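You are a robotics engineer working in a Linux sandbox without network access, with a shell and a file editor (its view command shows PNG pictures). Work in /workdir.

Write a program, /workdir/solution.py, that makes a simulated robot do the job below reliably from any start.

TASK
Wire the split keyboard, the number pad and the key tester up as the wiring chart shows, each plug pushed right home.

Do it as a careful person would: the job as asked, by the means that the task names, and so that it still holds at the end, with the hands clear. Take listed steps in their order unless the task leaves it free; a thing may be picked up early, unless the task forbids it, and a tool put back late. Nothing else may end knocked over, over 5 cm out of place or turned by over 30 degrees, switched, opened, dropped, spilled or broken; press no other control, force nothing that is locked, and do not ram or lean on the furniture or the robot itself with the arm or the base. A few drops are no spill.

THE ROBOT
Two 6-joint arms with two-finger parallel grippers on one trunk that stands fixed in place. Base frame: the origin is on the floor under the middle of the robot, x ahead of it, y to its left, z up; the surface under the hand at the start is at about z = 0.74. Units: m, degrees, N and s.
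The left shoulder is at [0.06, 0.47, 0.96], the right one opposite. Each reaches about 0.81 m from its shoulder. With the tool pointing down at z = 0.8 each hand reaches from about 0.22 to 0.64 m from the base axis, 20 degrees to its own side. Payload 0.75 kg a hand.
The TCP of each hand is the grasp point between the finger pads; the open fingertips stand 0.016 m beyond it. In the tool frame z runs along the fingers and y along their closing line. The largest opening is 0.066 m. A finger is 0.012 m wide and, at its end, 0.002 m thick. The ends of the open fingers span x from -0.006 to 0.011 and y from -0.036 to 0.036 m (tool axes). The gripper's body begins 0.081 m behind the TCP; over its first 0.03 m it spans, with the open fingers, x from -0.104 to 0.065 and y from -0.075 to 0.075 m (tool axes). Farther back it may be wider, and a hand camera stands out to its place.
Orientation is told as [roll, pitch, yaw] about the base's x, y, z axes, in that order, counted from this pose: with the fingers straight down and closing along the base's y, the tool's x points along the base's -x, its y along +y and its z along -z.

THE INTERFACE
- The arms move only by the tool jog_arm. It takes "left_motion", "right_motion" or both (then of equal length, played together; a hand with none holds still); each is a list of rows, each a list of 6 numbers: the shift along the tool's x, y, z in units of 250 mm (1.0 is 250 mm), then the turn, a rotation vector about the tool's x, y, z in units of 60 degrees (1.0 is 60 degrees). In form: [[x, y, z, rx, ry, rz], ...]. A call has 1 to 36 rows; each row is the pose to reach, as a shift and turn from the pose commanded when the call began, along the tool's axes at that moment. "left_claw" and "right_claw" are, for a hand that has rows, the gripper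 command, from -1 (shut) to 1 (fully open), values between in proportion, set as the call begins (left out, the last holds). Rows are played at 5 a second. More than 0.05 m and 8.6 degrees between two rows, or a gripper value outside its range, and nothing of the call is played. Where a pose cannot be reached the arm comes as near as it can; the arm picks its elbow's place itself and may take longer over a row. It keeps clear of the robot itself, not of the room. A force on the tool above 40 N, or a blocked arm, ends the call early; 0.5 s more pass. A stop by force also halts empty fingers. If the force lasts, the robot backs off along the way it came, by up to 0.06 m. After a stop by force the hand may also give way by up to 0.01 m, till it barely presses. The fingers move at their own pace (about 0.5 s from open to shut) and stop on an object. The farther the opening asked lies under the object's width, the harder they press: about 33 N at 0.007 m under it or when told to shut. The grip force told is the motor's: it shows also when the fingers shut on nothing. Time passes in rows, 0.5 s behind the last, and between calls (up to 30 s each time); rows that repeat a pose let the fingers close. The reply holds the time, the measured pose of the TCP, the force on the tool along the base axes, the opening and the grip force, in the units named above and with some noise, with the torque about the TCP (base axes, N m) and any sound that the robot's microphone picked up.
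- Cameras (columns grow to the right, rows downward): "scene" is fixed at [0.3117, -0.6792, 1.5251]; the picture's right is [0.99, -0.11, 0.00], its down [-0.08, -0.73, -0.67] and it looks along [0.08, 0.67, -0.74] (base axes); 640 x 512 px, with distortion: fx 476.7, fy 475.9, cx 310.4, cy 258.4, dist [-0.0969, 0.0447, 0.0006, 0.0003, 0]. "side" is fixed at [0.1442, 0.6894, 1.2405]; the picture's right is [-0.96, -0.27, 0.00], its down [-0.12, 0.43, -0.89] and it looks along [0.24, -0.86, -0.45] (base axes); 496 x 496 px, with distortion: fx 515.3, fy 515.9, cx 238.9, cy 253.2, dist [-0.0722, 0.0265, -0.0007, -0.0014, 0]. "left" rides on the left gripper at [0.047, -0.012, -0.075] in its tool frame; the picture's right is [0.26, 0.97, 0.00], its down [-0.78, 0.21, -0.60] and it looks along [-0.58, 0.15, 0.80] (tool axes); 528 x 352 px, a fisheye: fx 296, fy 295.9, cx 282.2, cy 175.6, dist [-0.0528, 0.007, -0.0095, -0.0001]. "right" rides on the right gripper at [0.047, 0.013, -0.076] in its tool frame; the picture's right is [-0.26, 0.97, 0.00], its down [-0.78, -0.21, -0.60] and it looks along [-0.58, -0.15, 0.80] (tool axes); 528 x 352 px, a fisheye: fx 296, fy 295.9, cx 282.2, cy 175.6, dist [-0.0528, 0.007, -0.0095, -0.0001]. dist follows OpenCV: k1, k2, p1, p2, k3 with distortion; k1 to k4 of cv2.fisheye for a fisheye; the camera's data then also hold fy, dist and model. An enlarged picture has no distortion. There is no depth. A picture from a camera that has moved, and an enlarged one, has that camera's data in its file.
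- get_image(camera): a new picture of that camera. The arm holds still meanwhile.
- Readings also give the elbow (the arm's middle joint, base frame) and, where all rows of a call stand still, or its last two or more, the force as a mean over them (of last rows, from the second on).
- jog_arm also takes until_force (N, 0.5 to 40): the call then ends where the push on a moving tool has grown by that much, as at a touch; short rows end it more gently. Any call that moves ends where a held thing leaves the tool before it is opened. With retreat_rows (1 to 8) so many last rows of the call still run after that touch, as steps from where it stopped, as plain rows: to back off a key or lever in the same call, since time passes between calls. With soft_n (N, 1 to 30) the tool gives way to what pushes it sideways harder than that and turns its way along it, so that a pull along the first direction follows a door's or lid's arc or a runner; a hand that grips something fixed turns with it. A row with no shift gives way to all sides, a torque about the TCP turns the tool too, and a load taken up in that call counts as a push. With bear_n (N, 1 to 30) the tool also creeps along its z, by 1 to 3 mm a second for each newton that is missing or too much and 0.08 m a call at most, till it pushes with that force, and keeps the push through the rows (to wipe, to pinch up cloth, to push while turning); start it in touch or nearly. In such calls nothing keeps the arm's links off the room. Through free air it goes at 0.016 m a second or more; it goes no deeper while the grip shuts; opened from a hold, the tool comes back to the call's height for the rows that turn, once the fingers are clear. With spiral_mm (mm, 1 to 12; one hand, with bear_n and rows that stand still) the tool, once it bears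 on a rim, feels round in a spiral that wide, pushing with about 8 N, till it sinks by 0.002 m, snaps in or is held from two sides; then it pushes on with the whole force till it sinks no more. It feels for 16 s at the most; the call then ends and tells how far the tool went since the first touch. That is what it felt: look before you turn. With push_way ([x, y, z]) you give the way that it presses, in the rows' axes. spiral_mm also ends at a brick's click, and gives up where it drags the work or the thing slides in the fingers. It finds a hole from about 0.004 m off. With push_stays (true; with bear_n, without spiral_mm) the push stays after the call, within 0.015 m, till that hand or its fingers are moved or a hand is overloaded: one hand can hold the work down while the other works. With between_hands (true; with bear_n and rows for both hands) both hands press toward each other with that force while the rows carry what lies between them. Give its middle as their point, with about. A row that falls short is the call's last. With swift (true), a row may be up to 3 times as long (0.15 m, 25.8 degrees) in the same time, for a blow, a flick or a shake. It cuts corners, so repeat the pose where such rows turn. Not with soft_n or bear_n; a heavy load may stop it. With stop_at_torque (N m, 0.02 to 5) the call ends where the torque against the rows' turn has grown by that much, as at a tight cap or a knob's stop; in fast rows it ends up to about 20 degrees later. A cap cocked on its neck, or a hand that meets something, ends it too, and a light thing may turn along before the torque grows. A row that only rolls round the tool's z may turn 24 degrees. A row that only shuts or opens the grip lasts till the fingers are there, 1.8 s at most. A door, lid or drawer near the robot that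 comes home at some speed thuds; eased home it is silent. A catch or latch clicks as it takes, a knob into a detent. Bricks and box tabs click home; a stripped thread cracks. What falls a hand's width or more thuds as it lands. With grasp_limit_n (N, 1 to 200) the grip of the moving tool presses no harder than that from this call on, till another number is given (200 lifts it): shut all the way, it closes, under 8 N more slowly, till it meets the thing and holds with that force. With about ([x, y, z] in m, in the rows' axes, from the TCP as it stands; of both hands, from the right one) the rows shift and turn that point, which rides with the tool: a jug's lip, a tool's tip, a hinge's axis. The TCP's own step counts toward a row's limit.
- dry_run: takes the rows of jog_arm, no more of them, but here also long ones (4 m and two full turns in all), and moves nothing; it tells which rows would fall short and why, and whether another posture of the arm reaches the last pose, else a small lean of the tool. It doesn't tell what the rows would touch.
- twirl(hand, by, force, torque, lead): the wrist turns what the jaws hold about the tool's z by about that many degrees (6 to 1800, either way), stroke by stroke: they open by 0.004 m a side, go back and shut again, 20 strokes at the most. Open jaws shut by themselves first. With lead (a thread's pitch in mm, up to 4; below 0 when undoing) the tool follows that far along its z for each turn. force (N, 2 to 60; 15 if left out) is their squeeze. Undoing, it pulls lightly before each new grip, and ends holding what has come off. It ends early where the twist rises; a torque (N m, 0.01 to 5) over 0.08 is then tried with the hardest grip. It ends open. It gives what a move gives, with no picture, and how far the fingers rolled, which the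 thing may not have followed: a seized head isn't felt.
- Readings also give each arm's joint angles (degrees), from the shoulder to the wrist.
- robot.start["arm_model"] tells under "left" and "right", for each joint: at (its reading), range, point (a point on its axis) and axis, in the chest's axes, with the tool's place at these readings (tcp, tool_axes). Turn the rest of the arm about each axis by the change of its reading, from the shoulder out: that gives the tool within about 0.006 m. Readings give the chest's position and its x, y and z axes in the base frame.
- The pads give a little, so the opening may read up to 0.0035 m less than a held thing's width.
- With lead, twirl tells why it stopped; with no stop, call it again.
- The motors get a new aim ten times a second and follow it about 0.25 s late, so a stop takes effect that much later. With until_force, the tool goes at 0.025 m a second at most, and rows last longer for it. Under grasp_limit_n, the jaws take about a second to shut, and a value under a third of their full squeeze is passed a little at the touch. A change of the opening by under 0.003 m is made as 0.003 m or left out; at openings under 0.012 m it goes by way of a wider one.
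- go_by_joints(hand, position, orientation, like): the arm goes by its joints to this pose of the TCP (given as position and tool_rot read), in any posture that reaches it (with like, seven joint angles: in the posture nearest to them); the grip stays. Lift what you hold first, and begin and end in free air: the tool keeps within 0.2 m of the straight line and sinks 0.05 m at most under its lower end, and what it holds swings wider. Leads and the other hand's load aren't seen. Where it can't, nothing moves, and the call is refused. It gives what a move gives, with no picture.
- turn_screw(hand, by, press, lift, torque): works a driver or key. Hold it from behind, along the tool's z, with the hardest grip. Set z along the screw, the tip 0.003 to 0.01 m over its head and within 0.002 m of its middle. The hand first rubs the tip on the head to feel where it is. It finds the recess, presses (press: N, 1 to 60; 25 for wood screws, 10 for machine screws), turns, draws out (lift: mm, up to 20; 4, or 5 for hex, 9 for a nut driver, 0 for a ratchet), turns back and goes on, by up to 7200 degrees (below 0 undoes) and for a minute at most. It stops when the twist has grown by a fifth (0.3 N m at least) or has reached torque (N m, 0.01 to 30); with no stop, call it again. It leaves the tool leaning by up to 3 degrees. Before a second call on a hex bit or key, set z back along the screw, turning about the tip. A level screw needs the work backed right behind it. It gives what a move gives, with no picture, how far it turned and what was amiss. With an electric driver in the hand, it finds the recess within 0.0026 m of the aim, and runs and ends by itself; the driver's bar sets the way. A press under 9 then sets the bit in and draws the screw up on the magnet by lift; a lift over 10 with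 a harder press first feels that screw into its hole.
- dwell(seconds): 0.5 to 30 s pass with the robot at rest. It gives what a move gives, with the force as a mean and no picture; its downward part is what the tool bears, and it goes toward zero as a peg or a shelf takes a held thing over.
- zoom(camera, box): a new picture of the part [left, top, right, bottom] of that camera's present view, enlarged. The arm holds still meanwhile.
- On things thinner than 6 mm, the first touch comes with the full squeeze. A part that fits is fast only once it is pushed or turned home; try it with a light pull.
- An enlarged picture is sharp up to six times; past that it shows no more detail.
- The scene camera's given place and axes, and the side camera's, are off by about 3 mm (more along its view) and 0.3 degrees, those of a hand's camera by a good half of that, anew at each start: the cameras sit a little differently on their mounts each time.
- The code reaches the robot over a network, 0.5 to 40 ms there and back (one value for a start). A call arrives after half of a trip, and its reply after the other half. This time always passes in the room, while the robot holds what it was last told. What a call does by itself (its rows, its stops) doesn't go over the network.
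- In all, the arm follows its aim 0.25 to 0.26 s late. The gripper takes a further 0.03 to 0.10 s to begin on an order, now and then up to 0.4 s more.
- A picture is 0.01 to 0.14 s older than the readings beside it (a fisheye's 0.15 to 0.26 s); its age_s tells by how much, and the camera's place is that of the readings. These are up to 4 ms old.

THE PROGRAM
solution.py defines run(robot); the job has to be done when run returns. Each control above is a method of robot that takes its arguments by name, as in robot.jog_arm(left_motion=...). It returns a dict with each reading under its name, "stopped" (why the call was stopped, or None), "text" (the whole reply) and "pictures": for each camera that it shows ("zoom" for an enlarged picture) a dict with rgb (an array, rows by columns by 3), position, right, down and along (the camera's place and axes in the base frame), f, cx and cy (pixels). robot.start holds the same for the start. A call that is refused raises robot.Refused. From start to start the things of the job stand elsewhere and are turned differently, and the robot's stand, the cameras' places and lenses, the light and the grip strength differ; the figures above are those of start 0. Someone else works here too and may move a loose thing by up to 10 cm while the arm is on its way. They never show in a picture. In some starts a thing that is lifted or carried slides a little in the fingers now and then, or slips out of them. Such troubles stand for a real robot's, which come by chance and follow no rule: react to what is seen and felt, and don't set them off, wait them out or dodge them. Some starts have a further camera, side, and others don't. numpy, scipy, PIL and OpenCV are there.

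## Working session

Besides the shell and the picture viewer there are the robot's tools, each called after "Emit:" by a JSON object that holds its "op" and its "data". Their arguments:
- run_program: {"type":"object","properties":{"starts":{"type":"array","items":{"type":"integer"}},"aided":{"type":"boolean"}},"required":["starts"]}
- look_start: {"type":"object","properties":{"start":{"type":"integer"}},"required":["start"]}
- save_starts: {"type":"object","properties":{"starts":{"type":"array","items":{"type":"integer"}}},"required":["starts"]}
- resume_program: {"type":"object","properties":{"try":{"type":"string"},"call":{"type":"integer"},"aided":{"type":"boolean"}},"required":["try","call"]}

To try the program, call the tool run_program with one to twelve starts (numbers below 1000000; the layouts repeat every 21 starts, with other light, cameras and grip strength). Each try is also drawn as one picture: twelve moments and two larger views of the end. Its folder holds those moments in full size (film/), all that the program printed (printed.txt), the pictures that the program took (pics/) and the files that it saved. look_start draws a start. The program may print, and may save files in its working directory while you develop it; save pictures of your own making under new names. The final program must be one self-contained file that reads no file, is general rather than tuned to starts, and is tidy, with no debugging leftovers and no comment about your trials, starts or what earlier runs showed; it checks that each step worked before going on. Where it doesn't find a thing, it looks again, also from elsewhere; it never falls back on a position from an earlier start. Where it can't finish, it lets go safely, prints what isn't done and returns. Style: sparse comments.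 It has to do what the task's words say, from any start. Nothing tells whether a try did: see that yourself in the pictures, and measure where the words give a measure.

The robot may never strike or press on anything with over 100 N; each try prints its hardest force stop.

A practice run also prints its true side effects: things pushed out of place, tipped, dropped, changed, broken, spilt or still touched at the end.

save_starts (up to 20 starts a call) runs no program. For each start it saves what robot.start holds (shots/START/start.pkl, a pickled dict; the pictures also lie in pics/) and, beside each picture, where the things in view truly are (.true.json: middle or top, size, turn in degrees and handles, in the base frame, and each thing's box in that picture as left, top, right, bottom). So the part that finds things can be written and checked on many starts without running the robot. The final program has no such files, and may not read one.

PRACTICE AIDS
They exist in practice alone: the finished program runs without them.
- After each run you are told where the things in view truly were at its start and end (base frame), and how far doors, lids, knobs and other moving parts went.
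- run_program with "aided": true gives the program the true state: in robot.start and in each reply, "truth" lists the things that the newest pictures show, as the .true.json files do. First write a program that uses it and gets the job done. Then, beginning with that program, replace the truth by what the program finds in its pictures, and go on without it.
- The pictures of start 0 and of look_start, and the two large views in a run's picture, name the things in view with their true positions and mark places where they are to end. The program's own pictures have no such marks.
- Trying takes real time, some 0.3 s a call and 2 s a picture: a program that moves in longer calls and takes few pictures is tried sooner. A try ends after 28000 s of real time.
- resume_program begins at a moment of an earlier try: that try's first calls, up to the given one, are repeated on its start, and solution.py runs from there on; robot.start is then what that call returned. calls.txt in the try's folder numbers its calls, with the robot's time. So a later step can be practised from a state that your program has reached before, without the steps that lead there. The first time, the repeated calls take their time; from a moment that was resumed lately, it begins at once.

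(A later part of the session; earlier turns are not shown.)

```bash
cd /workdir && wc -l src/*.py && cat work/build.sh && cat work/dev.py
```

```text
  164 src/10_geometry.py
  143 src/20_sockets.py
  199 src/30_plugs.py
  154 src/40_arm.py
   60 src/50_rig.py
  638 src/60_job.py
 1358 total
cd /workdir; cat src/[1-9]*.py work/dev.py > solution.py; python3 -m pyflakes solution.py 2>/dev/null; python3 -c "import ast;ast.parse(open('solution.py').read())"


import pickle, time
_log = open('log.txt', 'w')
np.set_printoptions(precision=1, suppress=True, linewidth=200)
def log(*a):
    print(' '.join(' '.join(str(x).split()) if not isinstance(x, str) else x for x in a).replace('[ ', '['), file=_log, flush=True)
_n = [0]
def keep(picture, view, rig, arm):
    d = {k: v for k, v in rig.reply.items() if k not in ('pictures', 'arm_model')}
    d.update(pose=view.pose, tool=view.tool, balance=view.balance, side=arm.side, offset=arm.finger_offset)
    p = dict(picture); p['rgb'] = cv2.imencode('.jpg', np.asarray(picture['rgb']), [1, 97, cv2.IMWRITE_JPEG_SAMPLING_FACTOR, cv2.IMWRITE_JPEG_SAMPLING_FACTOR_444])[1]
    pickle.dump((p, d), open('%03d_%s.pkl' % (_n[0], arm.side), 'wb'))
    _n[0] += 1
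    return '%d call %d t %.0f' % (_n[0] - 1, _calls[0], rig.reply['time'])
_call = Rig.call
_calls = [0]
_last = {}
def _logged(self, name, **kw):
    _calls[0] += 1
    r = _call(self, name, **kw)
    extra = [l for l in r['text'].split('\n') if not l.startswith(('left', 'right', 'chest', 'time', 'every row', 'truth')) and not (l.startswith('stops so far') and not r.get('stopped'))]
    if extra and name not in ('zoom', 'get_image'): log('   [%d %s t=%.1f]' % (_calls[0], name, self.reply['time']), *[e[:200] for e in extra])
    return r
Rig.call = _logged
```

```bash
cd /workdir && cat src/10_geometry.py src/20_sockets.py
```

```text
import cv2
import numpy as np
from scipy.ndimage import gaussian_filter1d
from scipy.spatial.transform import Rotation

MM = 1e-3
TABLE = 0.74
EYE = np.eye(3)
UP = EYE[2]
FINGERS_DOWN = np.diag([-1.0, 1.0, -1.0])
inv = np.linalg.inv
norm = np.linalg.norm


def frame(R=EYE, p=(0, 0, 0)):
    T = np.eye(4)
    T[:3, :3], T[:3, 3] = R, p
    return T


def shift(x=0.0, y=0.0, z=0.0):
    return frame(p=(x, y, z))


def turned(vector):
    return cv2.Rodrigues(np.array(vector, float))[0]


def turn_of(R):
    return Rotation.from_matrix(R).as_rotvec()


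def euler(roll=0.0, pitch=0.0, yaw=0.0):
    return Rotation.from_euler('xyz', [roll, pitch, yaw], degrees=True).as_matrix()


def angles(T):
    return Rotation.from_matrix(T[:3, :3]).as_euler('xyz', degrees=True)


def heading(T):
    return float(np.degrees(np.arctan2(T[1, 0], T[0, 0])))


def level(T):
    return frame(euler(yaw=heading(T)), T[:3, 3])


def carry(T, points):
    return np.asarray(points, float) @ T[:3, :3].T + T[:3, 3]


def gap(A, B):
    """Shift and turn from A to B, in A's axes."""
    D = inv(A) @ B
    return np.r_[D[:3, 3], turn_of(D[:3, :3])]


def stepped(T, step):
    return T @ frame(turned(step[3:]), step[:3])


def spread(mm, degrees):
    return np.r_[np.ones(3) * mm * MM, np.ones(3) * np.radians(degrees)]


def unit(v):
    return v / (norm(v, axis=-1, keepdims=True) + 1e-12)


def sample(image, uv, outside=0.0):
    uv = uv.astype(np.float32)
    return cv2.remap(image, uv[..., 0], uv[..., 1], cv2.INTER_LINEAR, borderValue=(outside,) * 3)


class View:
    """A picture with its camera. pose is the camera's frame: x right, y down, z along."""

    def __init__(self, picture):
        self.rgb = np.asarray(picture['rgb'], np.float32)
        self.size = np.array(self.rgb.shape[1::-1])
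        axes = np.array([picture['right'], picture['down'], picture['along']], float).T
        self.pose = frame(Rotation.from_matrix(axes).as_matrix(), picture['position'])
        self.f = np.array([picture['f'], picture.get('fy', picture['f'])], float)
        self.centre = np.array([picture['cx'], picture['cy']], float)
        self.model, self.dist = picture.get('model'), picture.get('dist')
        self.hidden = np.zeros(self.rgb.shape[:2], np.uint8)

    def lens(self, points):
        x, y, z = np.moveaxis(np.asarray(points, float), -1, 0)
        k = self.dist
        if self.model == 'fisheye':
            r = np.hypot(x, y) + 1e-12
            a = np.minimum(np.arctan2(r, z), 1.15)
            gain = a * (1 + k[0] * a**2 + k[1] * a**4 + k[2] * a**6 + k[3] * a**8) / r
            x, y = x * gain, y * gain
        else:
            z = np.maximum(z, MM)
            x, y = x / z, y / z
            if self.model and k is not None:
                r = np.minimum(x * x + y * y, 1.0)
                gain = 1 + k[0] * r + k[1] * r**2 + k[4] * r**3
                x, y = (x * gain + 2 * k[2] * x * y + k[3] * (r + 2 * x * x),
                        y * gain + 2 * k[3] * x * y + k[2] * (r + 2 * y * y))
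        return np.stack([x, y], -1) * self.f + self.centre

    def pixels(self, points, T=np.eye(4)):
        return self.lens(carry(inv(self.pose) @ T, points))

    def scale(self, T):
        """Pixels a millimetre at T."""
        return self.f[0] * MM / max(carry(inv(self.pose), T[:3, 3])[2], 0.02)

    def hide(self, outline, margin=0, mask=None):
        mask = self.hidden if mask is None else mask
        hull = cv2.convexHull(np.clip(outline, -5000, 5000).round().astype(np.int32))
        cv2.fillConvexPoly(mask, hull, 1)
        if margin >= 1:
            cv2.polylines(mask, [hull], True, 1, int(2 * margin))

    def shows(self, uv, mask=None):
        mask = self.hidden if mask is None else mask
        inside = ((uv >= 3) & (uv <= self.size - 4)).all(-1)
        ij = np.clip(uv.round(), 0, self.size - 1).astype(int)
        return inside & (mask[ij[..., 1], ij[..., 0]] == 0)


def find_edges(image, uv, normals, reach):
    """Where the image falls most steeply along each normal: offset (px) and height of the fall."""
    step = 0.5
    offsets = np.arange(-reach - 4, reach + 4.01, step)
    profile = sample(image, uv[:, None] + normals[:, None] * offsets[:, None], np.nan)
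    slope = -np.nan_to_num(gaussian_filter1d(profile, 1.1 / step, axis=1, order=1, truncate=3)) / step
    favour = np.where(np.abs(offsets) <= reach, 1 - 0.4 * (offsets / reach)**2, 0)
    k = np.clip((slope * favour).argmax(1), 1, len(offsets) - 2)
    rows = np.arange(len(k))
    for _ in range(2):
        k = np.clip(k + np.stack([slope[rows, k + d] for d in (-1, 0, 1)]).argmax(0) - 1, 1, len(offsets) - 2)
    a, b, c = (slope[rows, k + d] for d in (-1, 0, 1))
    peak = (b >= a) & (b >= c) & (b > 0)
    return offsets[k] + step * np.clip(0.5 * (a - c) / (a - 2 * b + c - 1e-9), -1, 1), 3.5 * b * peak


def fit_pose(view, T, match, reaches, prior, leeway):
    """Moves T till its outline lies on the edges that match(T, reach) finds; gives T and the share that fits."""
    share = 0.0
    for reach in reaches:
        points, found, normals, good = match(T, reach)
        if good.sum() < 10:
            return T, 0.0
        points, found, normals = points[good], found[good], normals[good]
        tolerance = max(0.6, reach / 4)
        for k in range(5):
            here = view.pixels(points, T)
            miss = ((found - here) * normals).sum(1)
            J = np.stack([((view.pixels(points, stepped(T, 1e-6 * e)) - here) * normals).sum(1) / 1e-6
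                          for e in np.eye(6)], 1)
            width = tolerance * (3, 2, 1, 1, 1)[k]
            weight = 1 / (1 + (miss / width)**2)**2 / (1.5 * tolerance)**2
            H = J.T @ (J * weight[:, None]) + np.diag(leeway**-2.0)
            T = stepped(T, np.linalg.solve(H, J.T @ (weight * miss) + gap(T, prior) / leeway**2))
        miss = ((found - view.pixels(points, T)) * normals).sum(1)
        share = (np.abs(miss) < max(1.0, 0.12 * view.scale(T))).sum() / len(good)
    return T, share


# Sockets. Frame: middle of the plate, x into the device, z up. Sizes in mm.
PLATE = (20.1, 10.85)
HOLES = {'barrel': (6.65, 6.65), 'usb_a': (13.25, 5.75), 'usb_c': (9.65, 3.7), 'jack': (4.65, 4.65)}
SOCKET_HEIGHTS = {'barrel': 28.5 * MM, 'usb_a': 28.5 * MM, 'usb_c': 14 * MM, 'jack': 14 * MM}
ROUND = ('barrel', 'jack')
HOLE_RISE = 0.3


def on_face(yz, rise=0.0):
    return np.concatenate([np.full(yz.shape[:-1] + (1,), -rise), yz], -1) * MM


def rectangle(size, counts):
    points, normals = [], []
    for side in (-1, 1):
        for axis in (0, 1):
            p, n = np.zeros((2, counts[1 - axis], 2))
            p[:, 1 - axis] = np.linspace(-1, 1, len(p)) * (size[1 - axis] / 2 - min(1.2, size[1] / 8))
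            p[:, axis], n[:, axis] = side * size[axis] / 2, side
            points.append(p)
            normals.append(n)
    return np.vstack(points), np.vstack(normals)


def socket_outline(kind):
    """Outline points, and a step from each towards its darker side."""
    p, n = rectangle(PLATE, (30, 16))
    points, steps = [on_face(p)], [on_face(n)]
    if kind in ROUND:
        a = np.linspace(0, 2 * np.pi, 32, endpoint=False)
        n = np.c_[np.cos(a), np.sin(a)]
        p = n * HOLES[kind] / 2
    elif kind:
        p, n = rectangle(HOLES[kind], (14, 6))
    if kind:
        points.append(on_face(p, HOLE_RISE))
        steps.append(on_face(-n))
    return np.vstack(points), np.vstack(steps)


def socket_pattern(kind, yz):
    y, z = np.abs(yz[..., 0]), np.abs(yz[..., 1])
    w, h = HOLES[kind]
    hole = np.hypot(y, z) < w / 2 if kind in ROUND else (y < w / 2) & (z < h / 2)
    return ((y < PLATE[0] / 2) & (z < PLATE[1] / 2) & ~hole).astype(np.float32)


def face_grid(half_width, low, high, step):
    return np.stack(np.meshgrid(np.arange(-half_width, half_width + 1e-6, step),
                                np.arange(low, high + 1e-6, step)), -1)


def shade(view):
    if not hasattr(view, 'shade'):
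        view.shade = np.log(cv2.GaussianBlur(view.rgb @ np.float32([0.5, 0.4, 0.1]), (0, 0), 0.6) + 12)
        view.grey = view.rgb @ np.float32([0.5, 0.4, 0.1])
    return view.shade


def likeness(view, T, kind):
    """Correlation of what shows at T with a socket of this kind, and the share of it that shows."""
    yz = face_grid(12, -7.4, 6.8, 0.3)
    uv = view.pixels(on_face(yz), T)
    seen = view.shows(uv)
    pattern = socket_pattern(kind, yz)[seen]
    if seen.mean() < 0.1 or pattern.std() < 0.1:
        return 0.0, 0.0
    return float(np.nan_to_num(np.corrcoef(sample(shade(view), uv)[seen], pattern)[0, 1])), float(seen.mean())


def fit_socket(view, T, kind, leeway, reach=0.8):
    shade(view)
    points, steps = socket_outline(kind)
    along = np.cross(steps, EYE[0])

    def match(T, reach):
        uv = view.pixels(points, T)
        tangent = view.pixels(points + 0.01 * along, T) - uv
        normals = unit(tangent[:, ::-1] * [1, -1])
        normals *= np.sign(((view.pixels(points + 0.01 * steps, T) - uv) * normals).sum(1))[:, None]
        seen = view.shows(uv)
        if not seen.any():
            return points, uv, normals, seen
        uv, normals = uv[seen], normals[seen]
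        offset, fall = find_edges(view.grey, uv, normals, reach)
        found = uv + normals * offset[:, None]
        return points[seen], found, normals, (fall > max(2.5, 0.3 * np.median(fall))) & view.shows(found)

    reaches = np.maximum(np.array([1, 0.6, 0.3, 0.2]) * reach * view.scale(T), [3, 2.5, 2, 2])
    return fit_pose(view, T, match, reaches, T, leeway)


def search_face(view, T, kinds, half_width, half_height, slants, least):
    """Likely sockets in the plane of T, of which at least a given share shows: (correlation, frame), best first."""
    step = 0.5
    yz = face_grid(half_width + 14, -half_height - 9, half_height + 9, step)
    uv = view.pixels(on_face(yz), T)
    seen = view.shows(uv).astype(np.float32)
    image = sample(cv2.GaussianBlur(shade(view), (0, 0), max(0.5, 0.2 * view.scale(T))), uv)
    image = (image - np.median(image)) * seen
    local = face_grid(14, -9, 9, step)
    best = 0.0
    for slant in slants:
        warped = np.stack([local[..., 0], local[..., 1] - slant * local[..., 0]], -1)
        window = ((np.abs(warped[..., 0]) < 12) & (np.abs(warped[..., 1]) < 7.1)).astype(np.float32)
        count = cv2.matchTemplate(seen, window, cv2.TM_CCORR) + 1e-3
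        mean = cv2.matchTemplate(image, window, cv2.TM_CCORR) / count
        variance = cv2.matchTemplate(image**2, window, cv2.TM_CCORR) / count - mean**2
        for kind in kinds:
            pattern = socket_pattern(kind, warped)
            lit = cv2.matchTemplate(seen, pattern, cv2.TM_CCORR) / count
            both = cv2.matchTemplate(image, pattern, cv2.TM_CCORR) / count
            score = (both - mean * lit) / np.sqrt((np.abs(variance) + 0.002) * (np.abs(lit - lit**2) + 0.01))
            best = np.maximum(best, score * (count > least * window.sum()))
    peaks = np.argwhere((best > 0.45) & (best >= cv2.dilate(best, np.ones((9, 17), np.uint8))))
    middle = np.array(local.shape[:2]) // 2
    found = [(float(best[tuple(at)]), T @ shift(*on_face(yz[tuple(at + middle)]))) for at in peaks]
    return sorted(found, key=lambda item: -item[0])


def find_sockets(view, T, depth, half_width, half_height):
    """All sockets that show whole in a box about T (mm), as (kind, frame)."""
    found, tried, sockets = [], [], []
    for x in np.linspace(-depth, depth, 1 + 2 * int(np.ceil(depth / 14))):
        found += search_face(view, T @ shift(x * MM), ('barrel', 'usb_a', 'usb_c'), half_width, half_height,
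                             (-0.2, -0.1, 0, 0.1, 0.2), 0.9)
    for first, S in sorted(found, key=lambda item: -item[0]):
        spot = view.pixels(S[:3, 3])
        if len(tried) >= 8 or any(norm(spot - other) < 4 * view.scale(S) for other in tried):
            continue
        tried.append(spot)
        S, _ = fit_socket(view, S, None, spread(20, [4, 4, 15]), 1.6)
        kind = max(HOLES, key=lambda kind: likeness(view, S, kind)[0])
        S, share = fit_socket(view, S, kind, spread(20, 10), 0.6)
        score, seen = likeness(view, S, kind)
        upright = S[2, 2] > np.cos(np.radians(11)) and abs(S[2, 3] - TABLE - SOCKET_HEIGHTS[kind]) < 0.02
        log('    cand', kind, S[:3, 3] * 1e3, angles(S), '%.2f %.2f %.2f %.2f' % (first, share, score, seen)) if score > 0.7 else 0
        if share > 0.75 and score > 0.8 and seen > 0.9 and upright:
            if all(norm(S[:3, 3] - other[:3, 3]) > 0.01 for _, other in sockets):
                sockets.append((kind, S))
    return sockets
```

```bash
cd /workdir && cat src/30_plugs.py src/40_arm.py src/50_rig.py
```

```text
# Plugs. Frame: middle of the body's front, x along the pin, z up. Sizes in mm.
BODIES = {'barrel': (26, 11, 11, 2.0), 'usb_a': (26, 16, 9, 1.5), 'usb_c': (26, 13, 8.3, 1.5), 'jack': (26, 10, 10, 2.0)}
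PINS = {'barrel': (9, 5.5, 5.5), 'usb_a': (8, 12, 4.5), 'usb_c': (6, 8.4, 2.6), 'jack': (13, 3.5, 3.5)}
SLEEVE = (9.3, 7.2, 5.0)
CORD = 4.0
CABLES = {'red': ('barrel', 'barrel'), 'blue': ('usb_a', 'usb_c'),
          'yellow': ('usb_a', 'usb_c'), 'green': ('jack', 'jack')}
TINTS = {'red': (1, -0.6, -0.4), 'yellow': (0.5, 0.5, -1), 'blue': (-0.4, -0.6, 1), 'green': (-0.5, 1, -0.5)}
CORNERS = np.array([[x, y, z] for x in (-1, 1) for y in (-1, 1) for z in (-1, 1)], float)
BALL = unit(np.array([[x, y, z] for x in range(5) for y in range(5) for z in range(5) if x + y + z == 4], float))


def body_points(kind):
    length, width, height, radius = BODIES[kind]
    inner = np.array([length, width, height]) / 2 - radius
    return ((CORNERS[:, None] * (inner + radius * BALL)).reshape(-1, 3) - [length / 2, 0, 0]) * MM


def ring(x, diameter):
    a = np.linspace(0, 2 * np.pi, 24, endpoint=False)
    return np.c_[np.full(24, x), np.cos(a) * diameter / 2, np.sin(a) * diameter / 2] * MM


def pin_points(kind):
    if kind in ROUND:
        return np.vstack([ring(0, PINS[kind][1]), ring(PINS[kind][0], PINS[kind][1])])
    return (CORNERS + [1, 0, 0]) * PINS[kind] / 2 * MM


def sleeve_points(kind):
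    back = -BODIES[kind][0]
    return np.vstack([ring(back, SLEEVE[1]), ring(back - SLEEVE[0], SLEEVE[2])])


def silhouette(view, T, cloud, spacing=0.7):
    """Evenly spaced points on the outline of a convex cloud, their pixels and outward normals."""
    uv = view.pixels(cloud, T)
    hull = cv2.convexHull(uv.astype(np.float32), returnPoints=False)[:, 0]
    hull = np.r_[hull, hull[0]]
    sides = np.diff(uv[hull], axis=0)
    run = np.r_[0, np.cumsum(norm(sides, axis=1) + 1e-9)]
    at = np.arange(0, run[-1], max(1.0, spacing * view.scale(T)))
    k = np.searchsorted(run, at, 'right') - 1
    part = ((at - run[k]) / (run[k + 1] - run[k]))[:, None]
    points = cloud[hull[k]] * (1 - part) + cloud[hull[k + 1]] * part
    here = view.pixels(points, T)
    normals = unit(sides[k][:, ::-1] * [1, -1])
    normals *= np.sign(((here - here.mean(0)) * normals).sum(1))[:, None]
    return points, here, normals


def tint(view, colour):
    """How much of this colour each pixel has: the amount, and that as a share of its brightness."""
    if not hasattr(view, 'tints'):
        view.tints, view.light = {}, view.rgb.max(2)
    if colour not in view.tints:
        rgb = view.rgb * getattr(view, 'balance', np.ones(3, np.float32))
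        r, g, b = np.moveaxis(cv2.GaussianBlur(rgb, (0, 0), 0.8), -1, 0)
        lead = {'red': r - np.maximum(1.25 * g - 0.25 * b, b), 'yellow': 1.1 * np.minimum(r, g) - 0.1 * np.maximum(r, g) - b,
                'blue': b - np.maximum(r, g), 'green': g - np.maximum(r, b)}[colour]
        view.tints[colour] = rgb @ np.float32(TINTS[colour]), lead / (np.maximum(np.maximum(r, g), b) + 10)
    return view.tints[colour]


def has_colour(view, colour, uv):
    """Which pixels have the colour itself, and not just its glow on something near."""
    purity = tint(view, colour)[1]
    return sample(purity, uv) > max(0.2, 0.5 * np.percentile(purity[::2, ::2], 99.7))


def fit_plug(view, T, colour, kind, leeway, reach=2.0):
    """Fits the body's outline and the black sleeve's to the picture."""
    amount, purity = tint(view, colour)
    body, sleeve = body_points(kind), sleeve_points(kind)
    cord = np.vstack([ring(x, CORD) for x in -BODIES[kind][0] - SLEEVE[0] - np.array([0, 5])])

    def edges(T, cloud, image, sign, reach, covers, spacing=0.7):
        points, uv, normals = silhouette(view, T, cloud, spacing)
        mask = view.hidden.copy()
        for cover in covers:
            view.hide(view.pixels(cover, T), 0.4 * view.scale(T) + reach / 2, mask)
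        seen = view.shows(uv, mask)
        points, uv, normals = points[seen], uv[seen], sign * normals[seen]
        if not seen.any():
            return points, uv, normals, seen[seen]
        offset, fall = find_edges(image, uv, normals, reach)
        return points, uv + normals * offset[:, None], normals, fall > 0.25 * np.percentile(fall, 70)

    def match(T, reach):
        scale = view.scale(T)
        outer = edges(T, body, amount if reach < max(3.1, 0.35 * scale) else purity, 1, reach, [sleeve])
        if len(outer[0]):
            outer[3][:] &= sample(purity, (outer[1] - outer[2] * max(2, 0.7 * scale))[None])[0] > 0.1
        inner = edges(T, sleeve, view.light, -1, reach, [cord])
        return [np.concatenate(part) for part in zip(outer, inner)]

    reaches = np.maximum(np.array([reach, reach, reach / 2, 0.6, 0.3, 0.3]) * view.scale(T), [4, 4, 3.5, 3.2, 2.5, 2.5])
    return fit_pose(view, T, match, reaches, T, leeway)


def best_fit(view, starts, sort, leeway, reach):
    """The first good fit from these starts, else the best."""
    fits = []
    for T in starts:
        fits.append(fit_plug(view, T, *sort, leeway, reach))
        if fits[-1][1] > 0.72:
            break
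    return max(fits, key=lambda fit: fit[1])


def patch(x0, x1, y0, y1, step=2.0):
    xs, ys = (np.linspace(a, b, max(1, int(round((b - a) / step)) + 1)) for a, b in ((x0, x1), (y0, y1)))
    return np.stack(np.meshgrid(xs, ys), -1).reshape(-1, 2)


class Floor:
    """The table from above, a pixel a millimetre, as one view shows it."""

    def __init__(self, view, low, high, height):
        self.low, self.height = np.array(low, float), height
        x, y = np.meshgrid(np.arange(low[0], high[0], MM), np.arange(low[1], high[1], MM))
        uv = view.pixels(np.stack([x, y, np.full_like(x, height)], -1))
        self.seen = view.shows(uv)
        self.masks = {colour: has_colour(view, colour, uv) & self.seen for colour in CABLES}
        self.points = np.stack([x, y], -1)
        light = sample(view.rgb.max(2), uv)
        around = cv2.blur(cv2.dilate(light * self.seen, np.ones((21, 21), np.uint8)), (15, 15))
        self.coloured = np.any(list(self.masks.values()), 0)
        self.black = (light < 0.4 * around) & self.seen & ~self.coloured

    def candidates(self, colour):
        """Places that look like a plug's body with its sleeve and cable behind it."""
        mask = self.masks[colour]
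        own = np.where(mask, 1, np.where(self.coloured | ~self.seen, 0.45, 0)).astype(np.float32)
        black = np.where(self.black, 1, np.where((self.coloured & ~mask) | ~self.seen, 0.4, 0)).astype(np.float32)
        core = cv2.erode(mask.astype(np.uint8), cv2.getStructuringElement(cv2.MORPH_ELLIPSE, (7, 7)))
        spots = np.argwhere(cv2.dilate(core, np.ones((7, 7), np.uint8))[::2, ::2])[:, ::-1] * 2.0
        spots = spots[::1 + len(spots) // 1500]
        if not len(spots):
            return []
        flank = 11 if CABLES[colour][0] == 'usb_a' else 8.5
        parts = [(own, patch(-11, 11, -4, 4, 2.7), 1.0), (black, patch(-22, -16, -1, 1), 0.6),
                 (own, patch(-31, -26, 0, 0), 0.2), (own, patch(17.5, 20, -4, 4), -0.4),
                 (own, np.vstack([patch(-10, 10, y, y, 4) for y in (-flank, flank)]), -0.4)]
        yaws = np.arange(-180, 180, 6)
        scores = np.array([sum(weight * sample(image, spots[:, None] + local @ euler(yaw=yaw)[:2, :2].T).mean(1)
                               for image, local, weight in parts) for yaw in yaws])
        best, found = scores.max(0), []
        while best.max() > 0.85 and len(found) < 5:
            k = best.argmax()
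            middle = frame(euler(yaw=yaws[scores[:, k].argmax()]), np.r_[self.low + spots[k] * MM, self.height])
            found.append((float(best[k]), middle @ shift(13 * MM)))
            best[norm(spots - spots[k], axis=1) < 14] = 0
        return found


class Plug:
    def __init__(self, colour, kind, pose, quality):
        self.colour, self.kind, self.pose, self.quality = colour, kind, pose, quality
        self.sort, self.in_hand = (colour, kind), None

    def middle(self):
        return carry(self.pose, [-13 * MM, 0, 0])


def find_plugs(view, floor, wanted, leeway):
    """The plugs of the wanted (colour, kind) that may lie on this piece of floor."""
    plugs = []
    for colour in sorted({colour for colour, _ in wanted}):
        for score, T in floor.candidates(colour):
            for kind in sorted({kind for other, kind in wanted if other == colour}):
                nudges = [(0, 0), (-4, 0), (4, 0), (0, -9), (0, 9)][:5 if score > 1.3 else 1]
                starts = [T @ shift(-0.013) @ frame(euler(yaw=yaw), [x * MM, 0, 0]) @ shift(0.013) for x, yaw in nudges]
                P, share = best_fit(view, starts, (colour, kind), leeway, 3)
                log('  plug', colour, kind, P[:3, 3] * 1e3, angles(P), '%.2f %.2f' % (score, share)) if share + score > 1.5 else 0
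                if share > 0.35 and norm(P[:2, 3] - T[:2, 3]) < 0.02:
                    plugs.append(Plug(colour, kind, P, share + score - 8 * abs(P[2, 3] - floor.height)))
    return plugs


def find_strands(plug, sightings):
    """Points about a plug, in its level frame, where all of the (view, pose) sightings allow another cable."""
    grid = np.stack(np.meshgrid(np.arange(-66, 22, 1.5), np.arange(-15, 15.1, 1.5), np.arange(-3, 27, 1.5)), -1) * MM
    grid = grid.reshape(len(grid), -1, 3)
    strands = np.zeros(grid.shape[:2], bool)
    for colour in CABLES:
        allowed, shown = True, False
        for view, P in sightings:
            own = view.hidden.copy()
            view.hide(view.pixels(body_points(plug.kind), P), 1.5 * view.scale(P), own)
            uv = view.pixels(grid, level(P))
            hit = has_colour(view, colour, uv)
            allowed &= hit | ~view.shows(uv)
            shown |= hit & view.shows(uv, own if colour == plug.colour else None)
        cord = (grid[..., 0] < -0.031) & (grid[..., 2] < 0.01) & (np.abs(grid[..., 1]) < -0.5 * grid[..., 0] - 0.012)
        strands |= allowed & shown & ~(cord & (colour == plug.colour))
    return grid[strands]


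JOINTS = [0, 1, 3, 4, 5, 6]
STIFFNESS = np.degrees([1.35, 5.0, 4.0, 1.15, 2.35, 1.0])  # N m a radian
PAD = np.array([2.5, 0, 11.0]) * MM
WIDE_OPEN = 0.066


def tool_axes(pitch=0.0, yaw=0.0):
    return euler(0, pitch, yaw) @ FINGERS_DOWN


class Arm:
    """One arm. A joint lags its command by sag + or - friction; both are learnt from free moves and fed forward."""

    def __init__(self, rig, side):
        self.rig, self.side = rig, side
        self.sign = 1 if side == 'left' else -1
        model, chest = rig.reply['arm_model'][side], np.array(rig.reply['chest position'])
        self.q0 = np.radians(model['at'])[JOINTS]
        self.limits = np.radians(model['range'])[JOINTS]
        self.pivots = np.array(model['point'])[JOINTS] + chest
        self.axes = unit(np.array(model['axis'])[JOINTS])
        self.home = frame(Rotation.from_matrix(np.array(model['tool_axes']).T).as_matrix(), model['tcp'] + chest)
        self.command, self.aim, self.anchored = self.reading(), self.q0.copy(), False
        self.lag = np.radians([[0, 0.2], [-1.0, 0.7], [-0.6, 0.35], [0, 0.25], [0, 0.2], [0, 0.35]])
        self.doubt = np.array([np.diag(np.radians([0.6, 0.2])**2)] * 6)
        self.twist = EYE

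    def value(self, name):
        return self.rig.reply[f'{self.side}_{name}']

    def reading(self):
        return frame(euler(*self.value('tool_rot')) @ FINGERS_DOWN, self.value('position'))

    def pose(self):
        """The reading, with the tilt that the camera has shown taken out."""
        T = self.reading()
        return frame(self.twist @ T[:3, :3], T[:3, 3])

    def as_read(self, T):
        return frame(self.twist.T @ T[:3, :3], T[:3, 3])

    def forward(self, q):
        T, axes, pivots = np.eye(4), [], []
        for axis, pivot, angle in zip(self.axes, self.pivots, q - self.q0):
            axes.append(T[:3, :3] @ axis)
            pivots.append(carry(T, pivot))
            R = turned(axis * angle)
            T = T @ frame(R, pivot - R @ pivot)
        T = T @ self.home
        return T, np.vstack([np.cross(axes, T[:3, 3] - pivots).T, np.transpose(axes)])

    def solve(self, T, q):
        q = q.copy()
        for _ in range(40):
            here, J = self.forward(q)
            miss = np.r_[T[:3, 3] - here[:3, 3], cv2.Rodrigues(T[:3, :3] @ here[:3, :3].T)[0].ravel()]
            if np.abs(miss).max() < 2e-5:
                break
            step = np.linalg.solve(J.T @ J + 1e-5 * np.eye(6), J.T @ miss)
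            q += step * min(1, 0.3 / np.abs(step).max())
            q[2] = max(q[2], 0.1)
        return q

    def joints(self):
        return self.solve(self.reading(), np.radians(self.value('joint angles'))[JOINTS])

    def strain(self, goal):
        """How near a goal is to a stretched elbow, a straight wrist or a joint's end; infinite where it is out of reach."""
        T = self.as_read(goal)
        q = self.solve(T, self.q0)
        _, _, elbow, forearm, wrist, _ = np.degrees(q)
        room = np.degrees(np.minimum(q - self.limits[:, 0], self.limits[:, 1] - q)).min()
        if norm(gap(self.forward(q)[0], T)) > 1e-3 or room < 2.5 or elbow < 18 or wrist < 8 or abs(forearm) > 100:
            return np.inf
        return (max(0, 42 - elbow) / 12)**2 + (max(0, 26 - wrist) / 8)**2 + (max(0, 8 - room) / 3)**2

    def play(self, poses, claw=None, rest=3, pace=0.04):
        """Runs the command through these poses and lets the arm come to rest; False if it was stopped."""
        path = [self.command]
        for T in poses:
            start, step = path[-1], gap(path[-1], T)
            count = int(max(norm(step[:3]) / pace, np.degrees(norm(step[3:])) / 7)) + 1
            path += [stepped(start, step * (k + 1) / count) for k in range(count)]
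        path = path[1:] + path[-1:] * rest
        grip = {} if claw is None else {self.side + '_claw': float(np.clip(2 * claw / WIDE_OPEN - 1, -1, 1))}
        for k in range(0, len(path), 36):
            part = path[k:k + 36]
            rows = [(gap(self.command, T) / np.repeat([0.25, np.pi / 3], 3)).tolist() for T in part]
            self.rig.call('jog_arm', **{self.side + '_motion': rows}, **grip)
            self.command = part[-1]
            if self.rig.reply['stopped']:
                self.command, self.aim, self.anchored = self.reading(), self.joints(), False
                return False
        return True

    def grip(self, opening):
        self.play([self.command], claw=opening, rest=2)

    def learn(self, before, way):
        q = self.joints()
        lead, moved = self.aim - q, q - before
        travel = norm(moved[:3])
        for j in range(6):
            self.doubt[j] += np.diag(np.radians([0.05, 0.015])**2 + (travel * np.array([0.02, 0.002]))**2)
            h = np.array([1.0, way[j]])
            surprise = lead[j] - h @ self.lag[j]
            if way[j] and (moved[j] * way[j] > np.radians(0.08) or surprise * way[j] > 0):
                gain = self.doubt[j] @ h / (h @ self.doubt[j] @ h + np.radians(0.1)**2)
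                self.lag[j] += gain * np.clip(surprise, -0.02, 0.02)
                self.doubt[j] -= np.outer(gain, h @ self.doubt[j])
        self.lag[:, 1] = np.clip(self.lag[:, 1], np.radians(0.08), np.radians(2))

    def step(self, goal, via=(), force=None, **options):
        """Moves to a goal. With force, the move is in touch, and the pads press with that force on top of it."""
        q = start = self.joints()
        path = []
        for T in via:
            q = self.solve(self.as_read(T), q)
            path.append(self.forward(q + self.lag[:, 0])[0])
        end = self.solve(self.as_read(goal), q)
        way = np.sign(end - q) * (np.abs(end - q) > np.radians([0.05, 0.05, 0.05, 0.15, 0.15, 0.15]))
        self.aim = end + self.lag[:, 0] + way * self.lag[:, 1]
        if force is not None:
            T, J = self.forward(end)
            self.aim += J.T @ np.r_[force, np.cross(T[:3, :3] @ PAD, force)] / STIFFNESS
        done = self.play(path + [self.forward(self.aim)[0]], **options)
        if done and force is None and not via and norm(end - start) < 0.5:
            self.learn(start, way)
        return done

    def nudge(self, point, goal, learn=True):
        """Brings a point of the tool to a goal with the three big joints, while the wrist stays as it is."""
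        q = self.joints()
        T, J = self.forward(q)
        here = carry(self.pose(), point)
        need = np.linalg.solve(J[:3, :3] + np.cross(J[3:, :3].T, here - T[:3, 3]).T, goal - here)
        way = np.r_[np.sign(need) * (np.abs(need) > np.radians(0.025)), 0, 0, 0]
        self.aim = q + np.r_[need, 0, 0, 0] + self.lag[:, 0] + way * self.lag[:, 1]
        done = self.play([self.forward(self.aim)[0]])
        if done and learn:
            self.learn(q, way)
        return done

    def anchor(self, goal):
        """Goes to a pose in free air by the joints, after which the command is known outright."""
        try:
            self.rig.call('go_by_joints', hand=self.side, position=goal[:3, 3].tolist(),
                          orientation=angles(goal[:3, :3] @ FINGERS_DOWN).tolist(),
                          like=np.insert(np.degrees(self.solve(goal, self.q0)), 2, 0).tolist())
        except self.rig.robot.Refused:
            return
        self.command, self.anchored = goal, not self.rig.reply['stopped']


# Corners of a finger's inner face in the tool frame (x, z), and the finger's thickness there, in mm.
FINGER = np.array([[-3, 16.5, 2.5], [8.5, 16.5, 2.5], [-9, -20, 24], [20, -20, 24], [-16, -62, 45], [30, -62, 45]])
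FINGER_LEAN = 0.075
HAND = np.array([[x, y, z] for x, z, half in ((-104, -81, 75), (65, -81, 75), (62, -66, 35), (80, -110, 75))
                 for y in (-half, 0, half)]) * MM


def finger_points(side, opening, offset=0.0, margin=0.0):
    x, z, thickness = FINGER.T * MM
    inner = np.c_[x, offset + side * (opening / 2 - margin + FINGER_LEAN * (z.max() - z)), z]
    cloud = np.vstack([inner, inner + np.outer(side * (thickness + 2 * margin), EYE[1])])
    return (cloud[:, None] + cloud[None]).reshape(-1, 3) / 2


def hide_fingers(view, opening, offset, margin):
    view.hidden[:] = 0
    for side in (-1, 1):
        view.hide(view.pixels(finger_points(side, opening, offset, margin), view.tool))


def box_points(T, back, front, half_width, half_height):
    return carry(T, (CORNERS * [(front - back) / 2, half_width, half_height] + [(back + front) / 2, 0, 0]) * MM)


class Rig:
    """The robot with its two arms and their cameras."""

    def __init__(self, robot):
        self.robot, self.reply, self.snaps, self.pops = robot, dict(robot.start), 0, 0
        self.arms = [Arm(self, side) for side in ('left', 'right')]
        for arm in self.arms:
            arm.wide = wide = View(robot.start['pictures'][arm.side])
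            arm.camera, arm.finger_offset = inv(arm.reading()) @ wide.pose, 0.0
            table = np.c_[patch(300, 440, -60, 60, 4) * MM + [0, arm.pose()[1, 3]], np.full(36 * 31, TABLE)]
            white = np.median(sample(wide.rgb, wide.pixels(table)[None])[0], axis=0) + 1
            arm.balance = np.clip(white.mean() / white, 0.75, 1.3).astype(np.float32)

    def call(self, name, **arguments):
        reply = getattr(self.robot, name)(**arguments)
        self.reply = {**self.reply, 'stopped': None, **reply}
        heard = ' '.join(line for line in reply['text'].splitlines() if line.startswith('heard'))
        self.snaps += 'snap' in heard or 'click' in heard
        self.pops += 'pop' in heard
        return reply

    def look(self, arm, points):
        """The hand camera's picture, enlarged to these points."""
        uv = arm.wide.lens(carry(inv(arm.pose() @ arm.camera), points))
        half = int(np.clip(np.ptp(uv, axis=0).max() / 2 + 6, 44, min(arm.wide.size) / 2 - 1))
        middle = np.clip((uv.min(0) + uv.max(0)) / 2, half, arm.wide.size - half).astype(int)
        box = np.r_[middle - half, middle + half].tolist()
        picture = self.call('zoom', camera=arm.side, box=box)['pictures']['zoom']
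        view = View(picture)
        view.tool, view.balance = arm.pose(), arm.balance
        view.pose = view.tool @ arm.camera
        hide_fingers(view, arm.value('width'), arm.finger_offset, 1.2 * MM)
        log('pic', keep(picture, view, self, arm))
        return view
```

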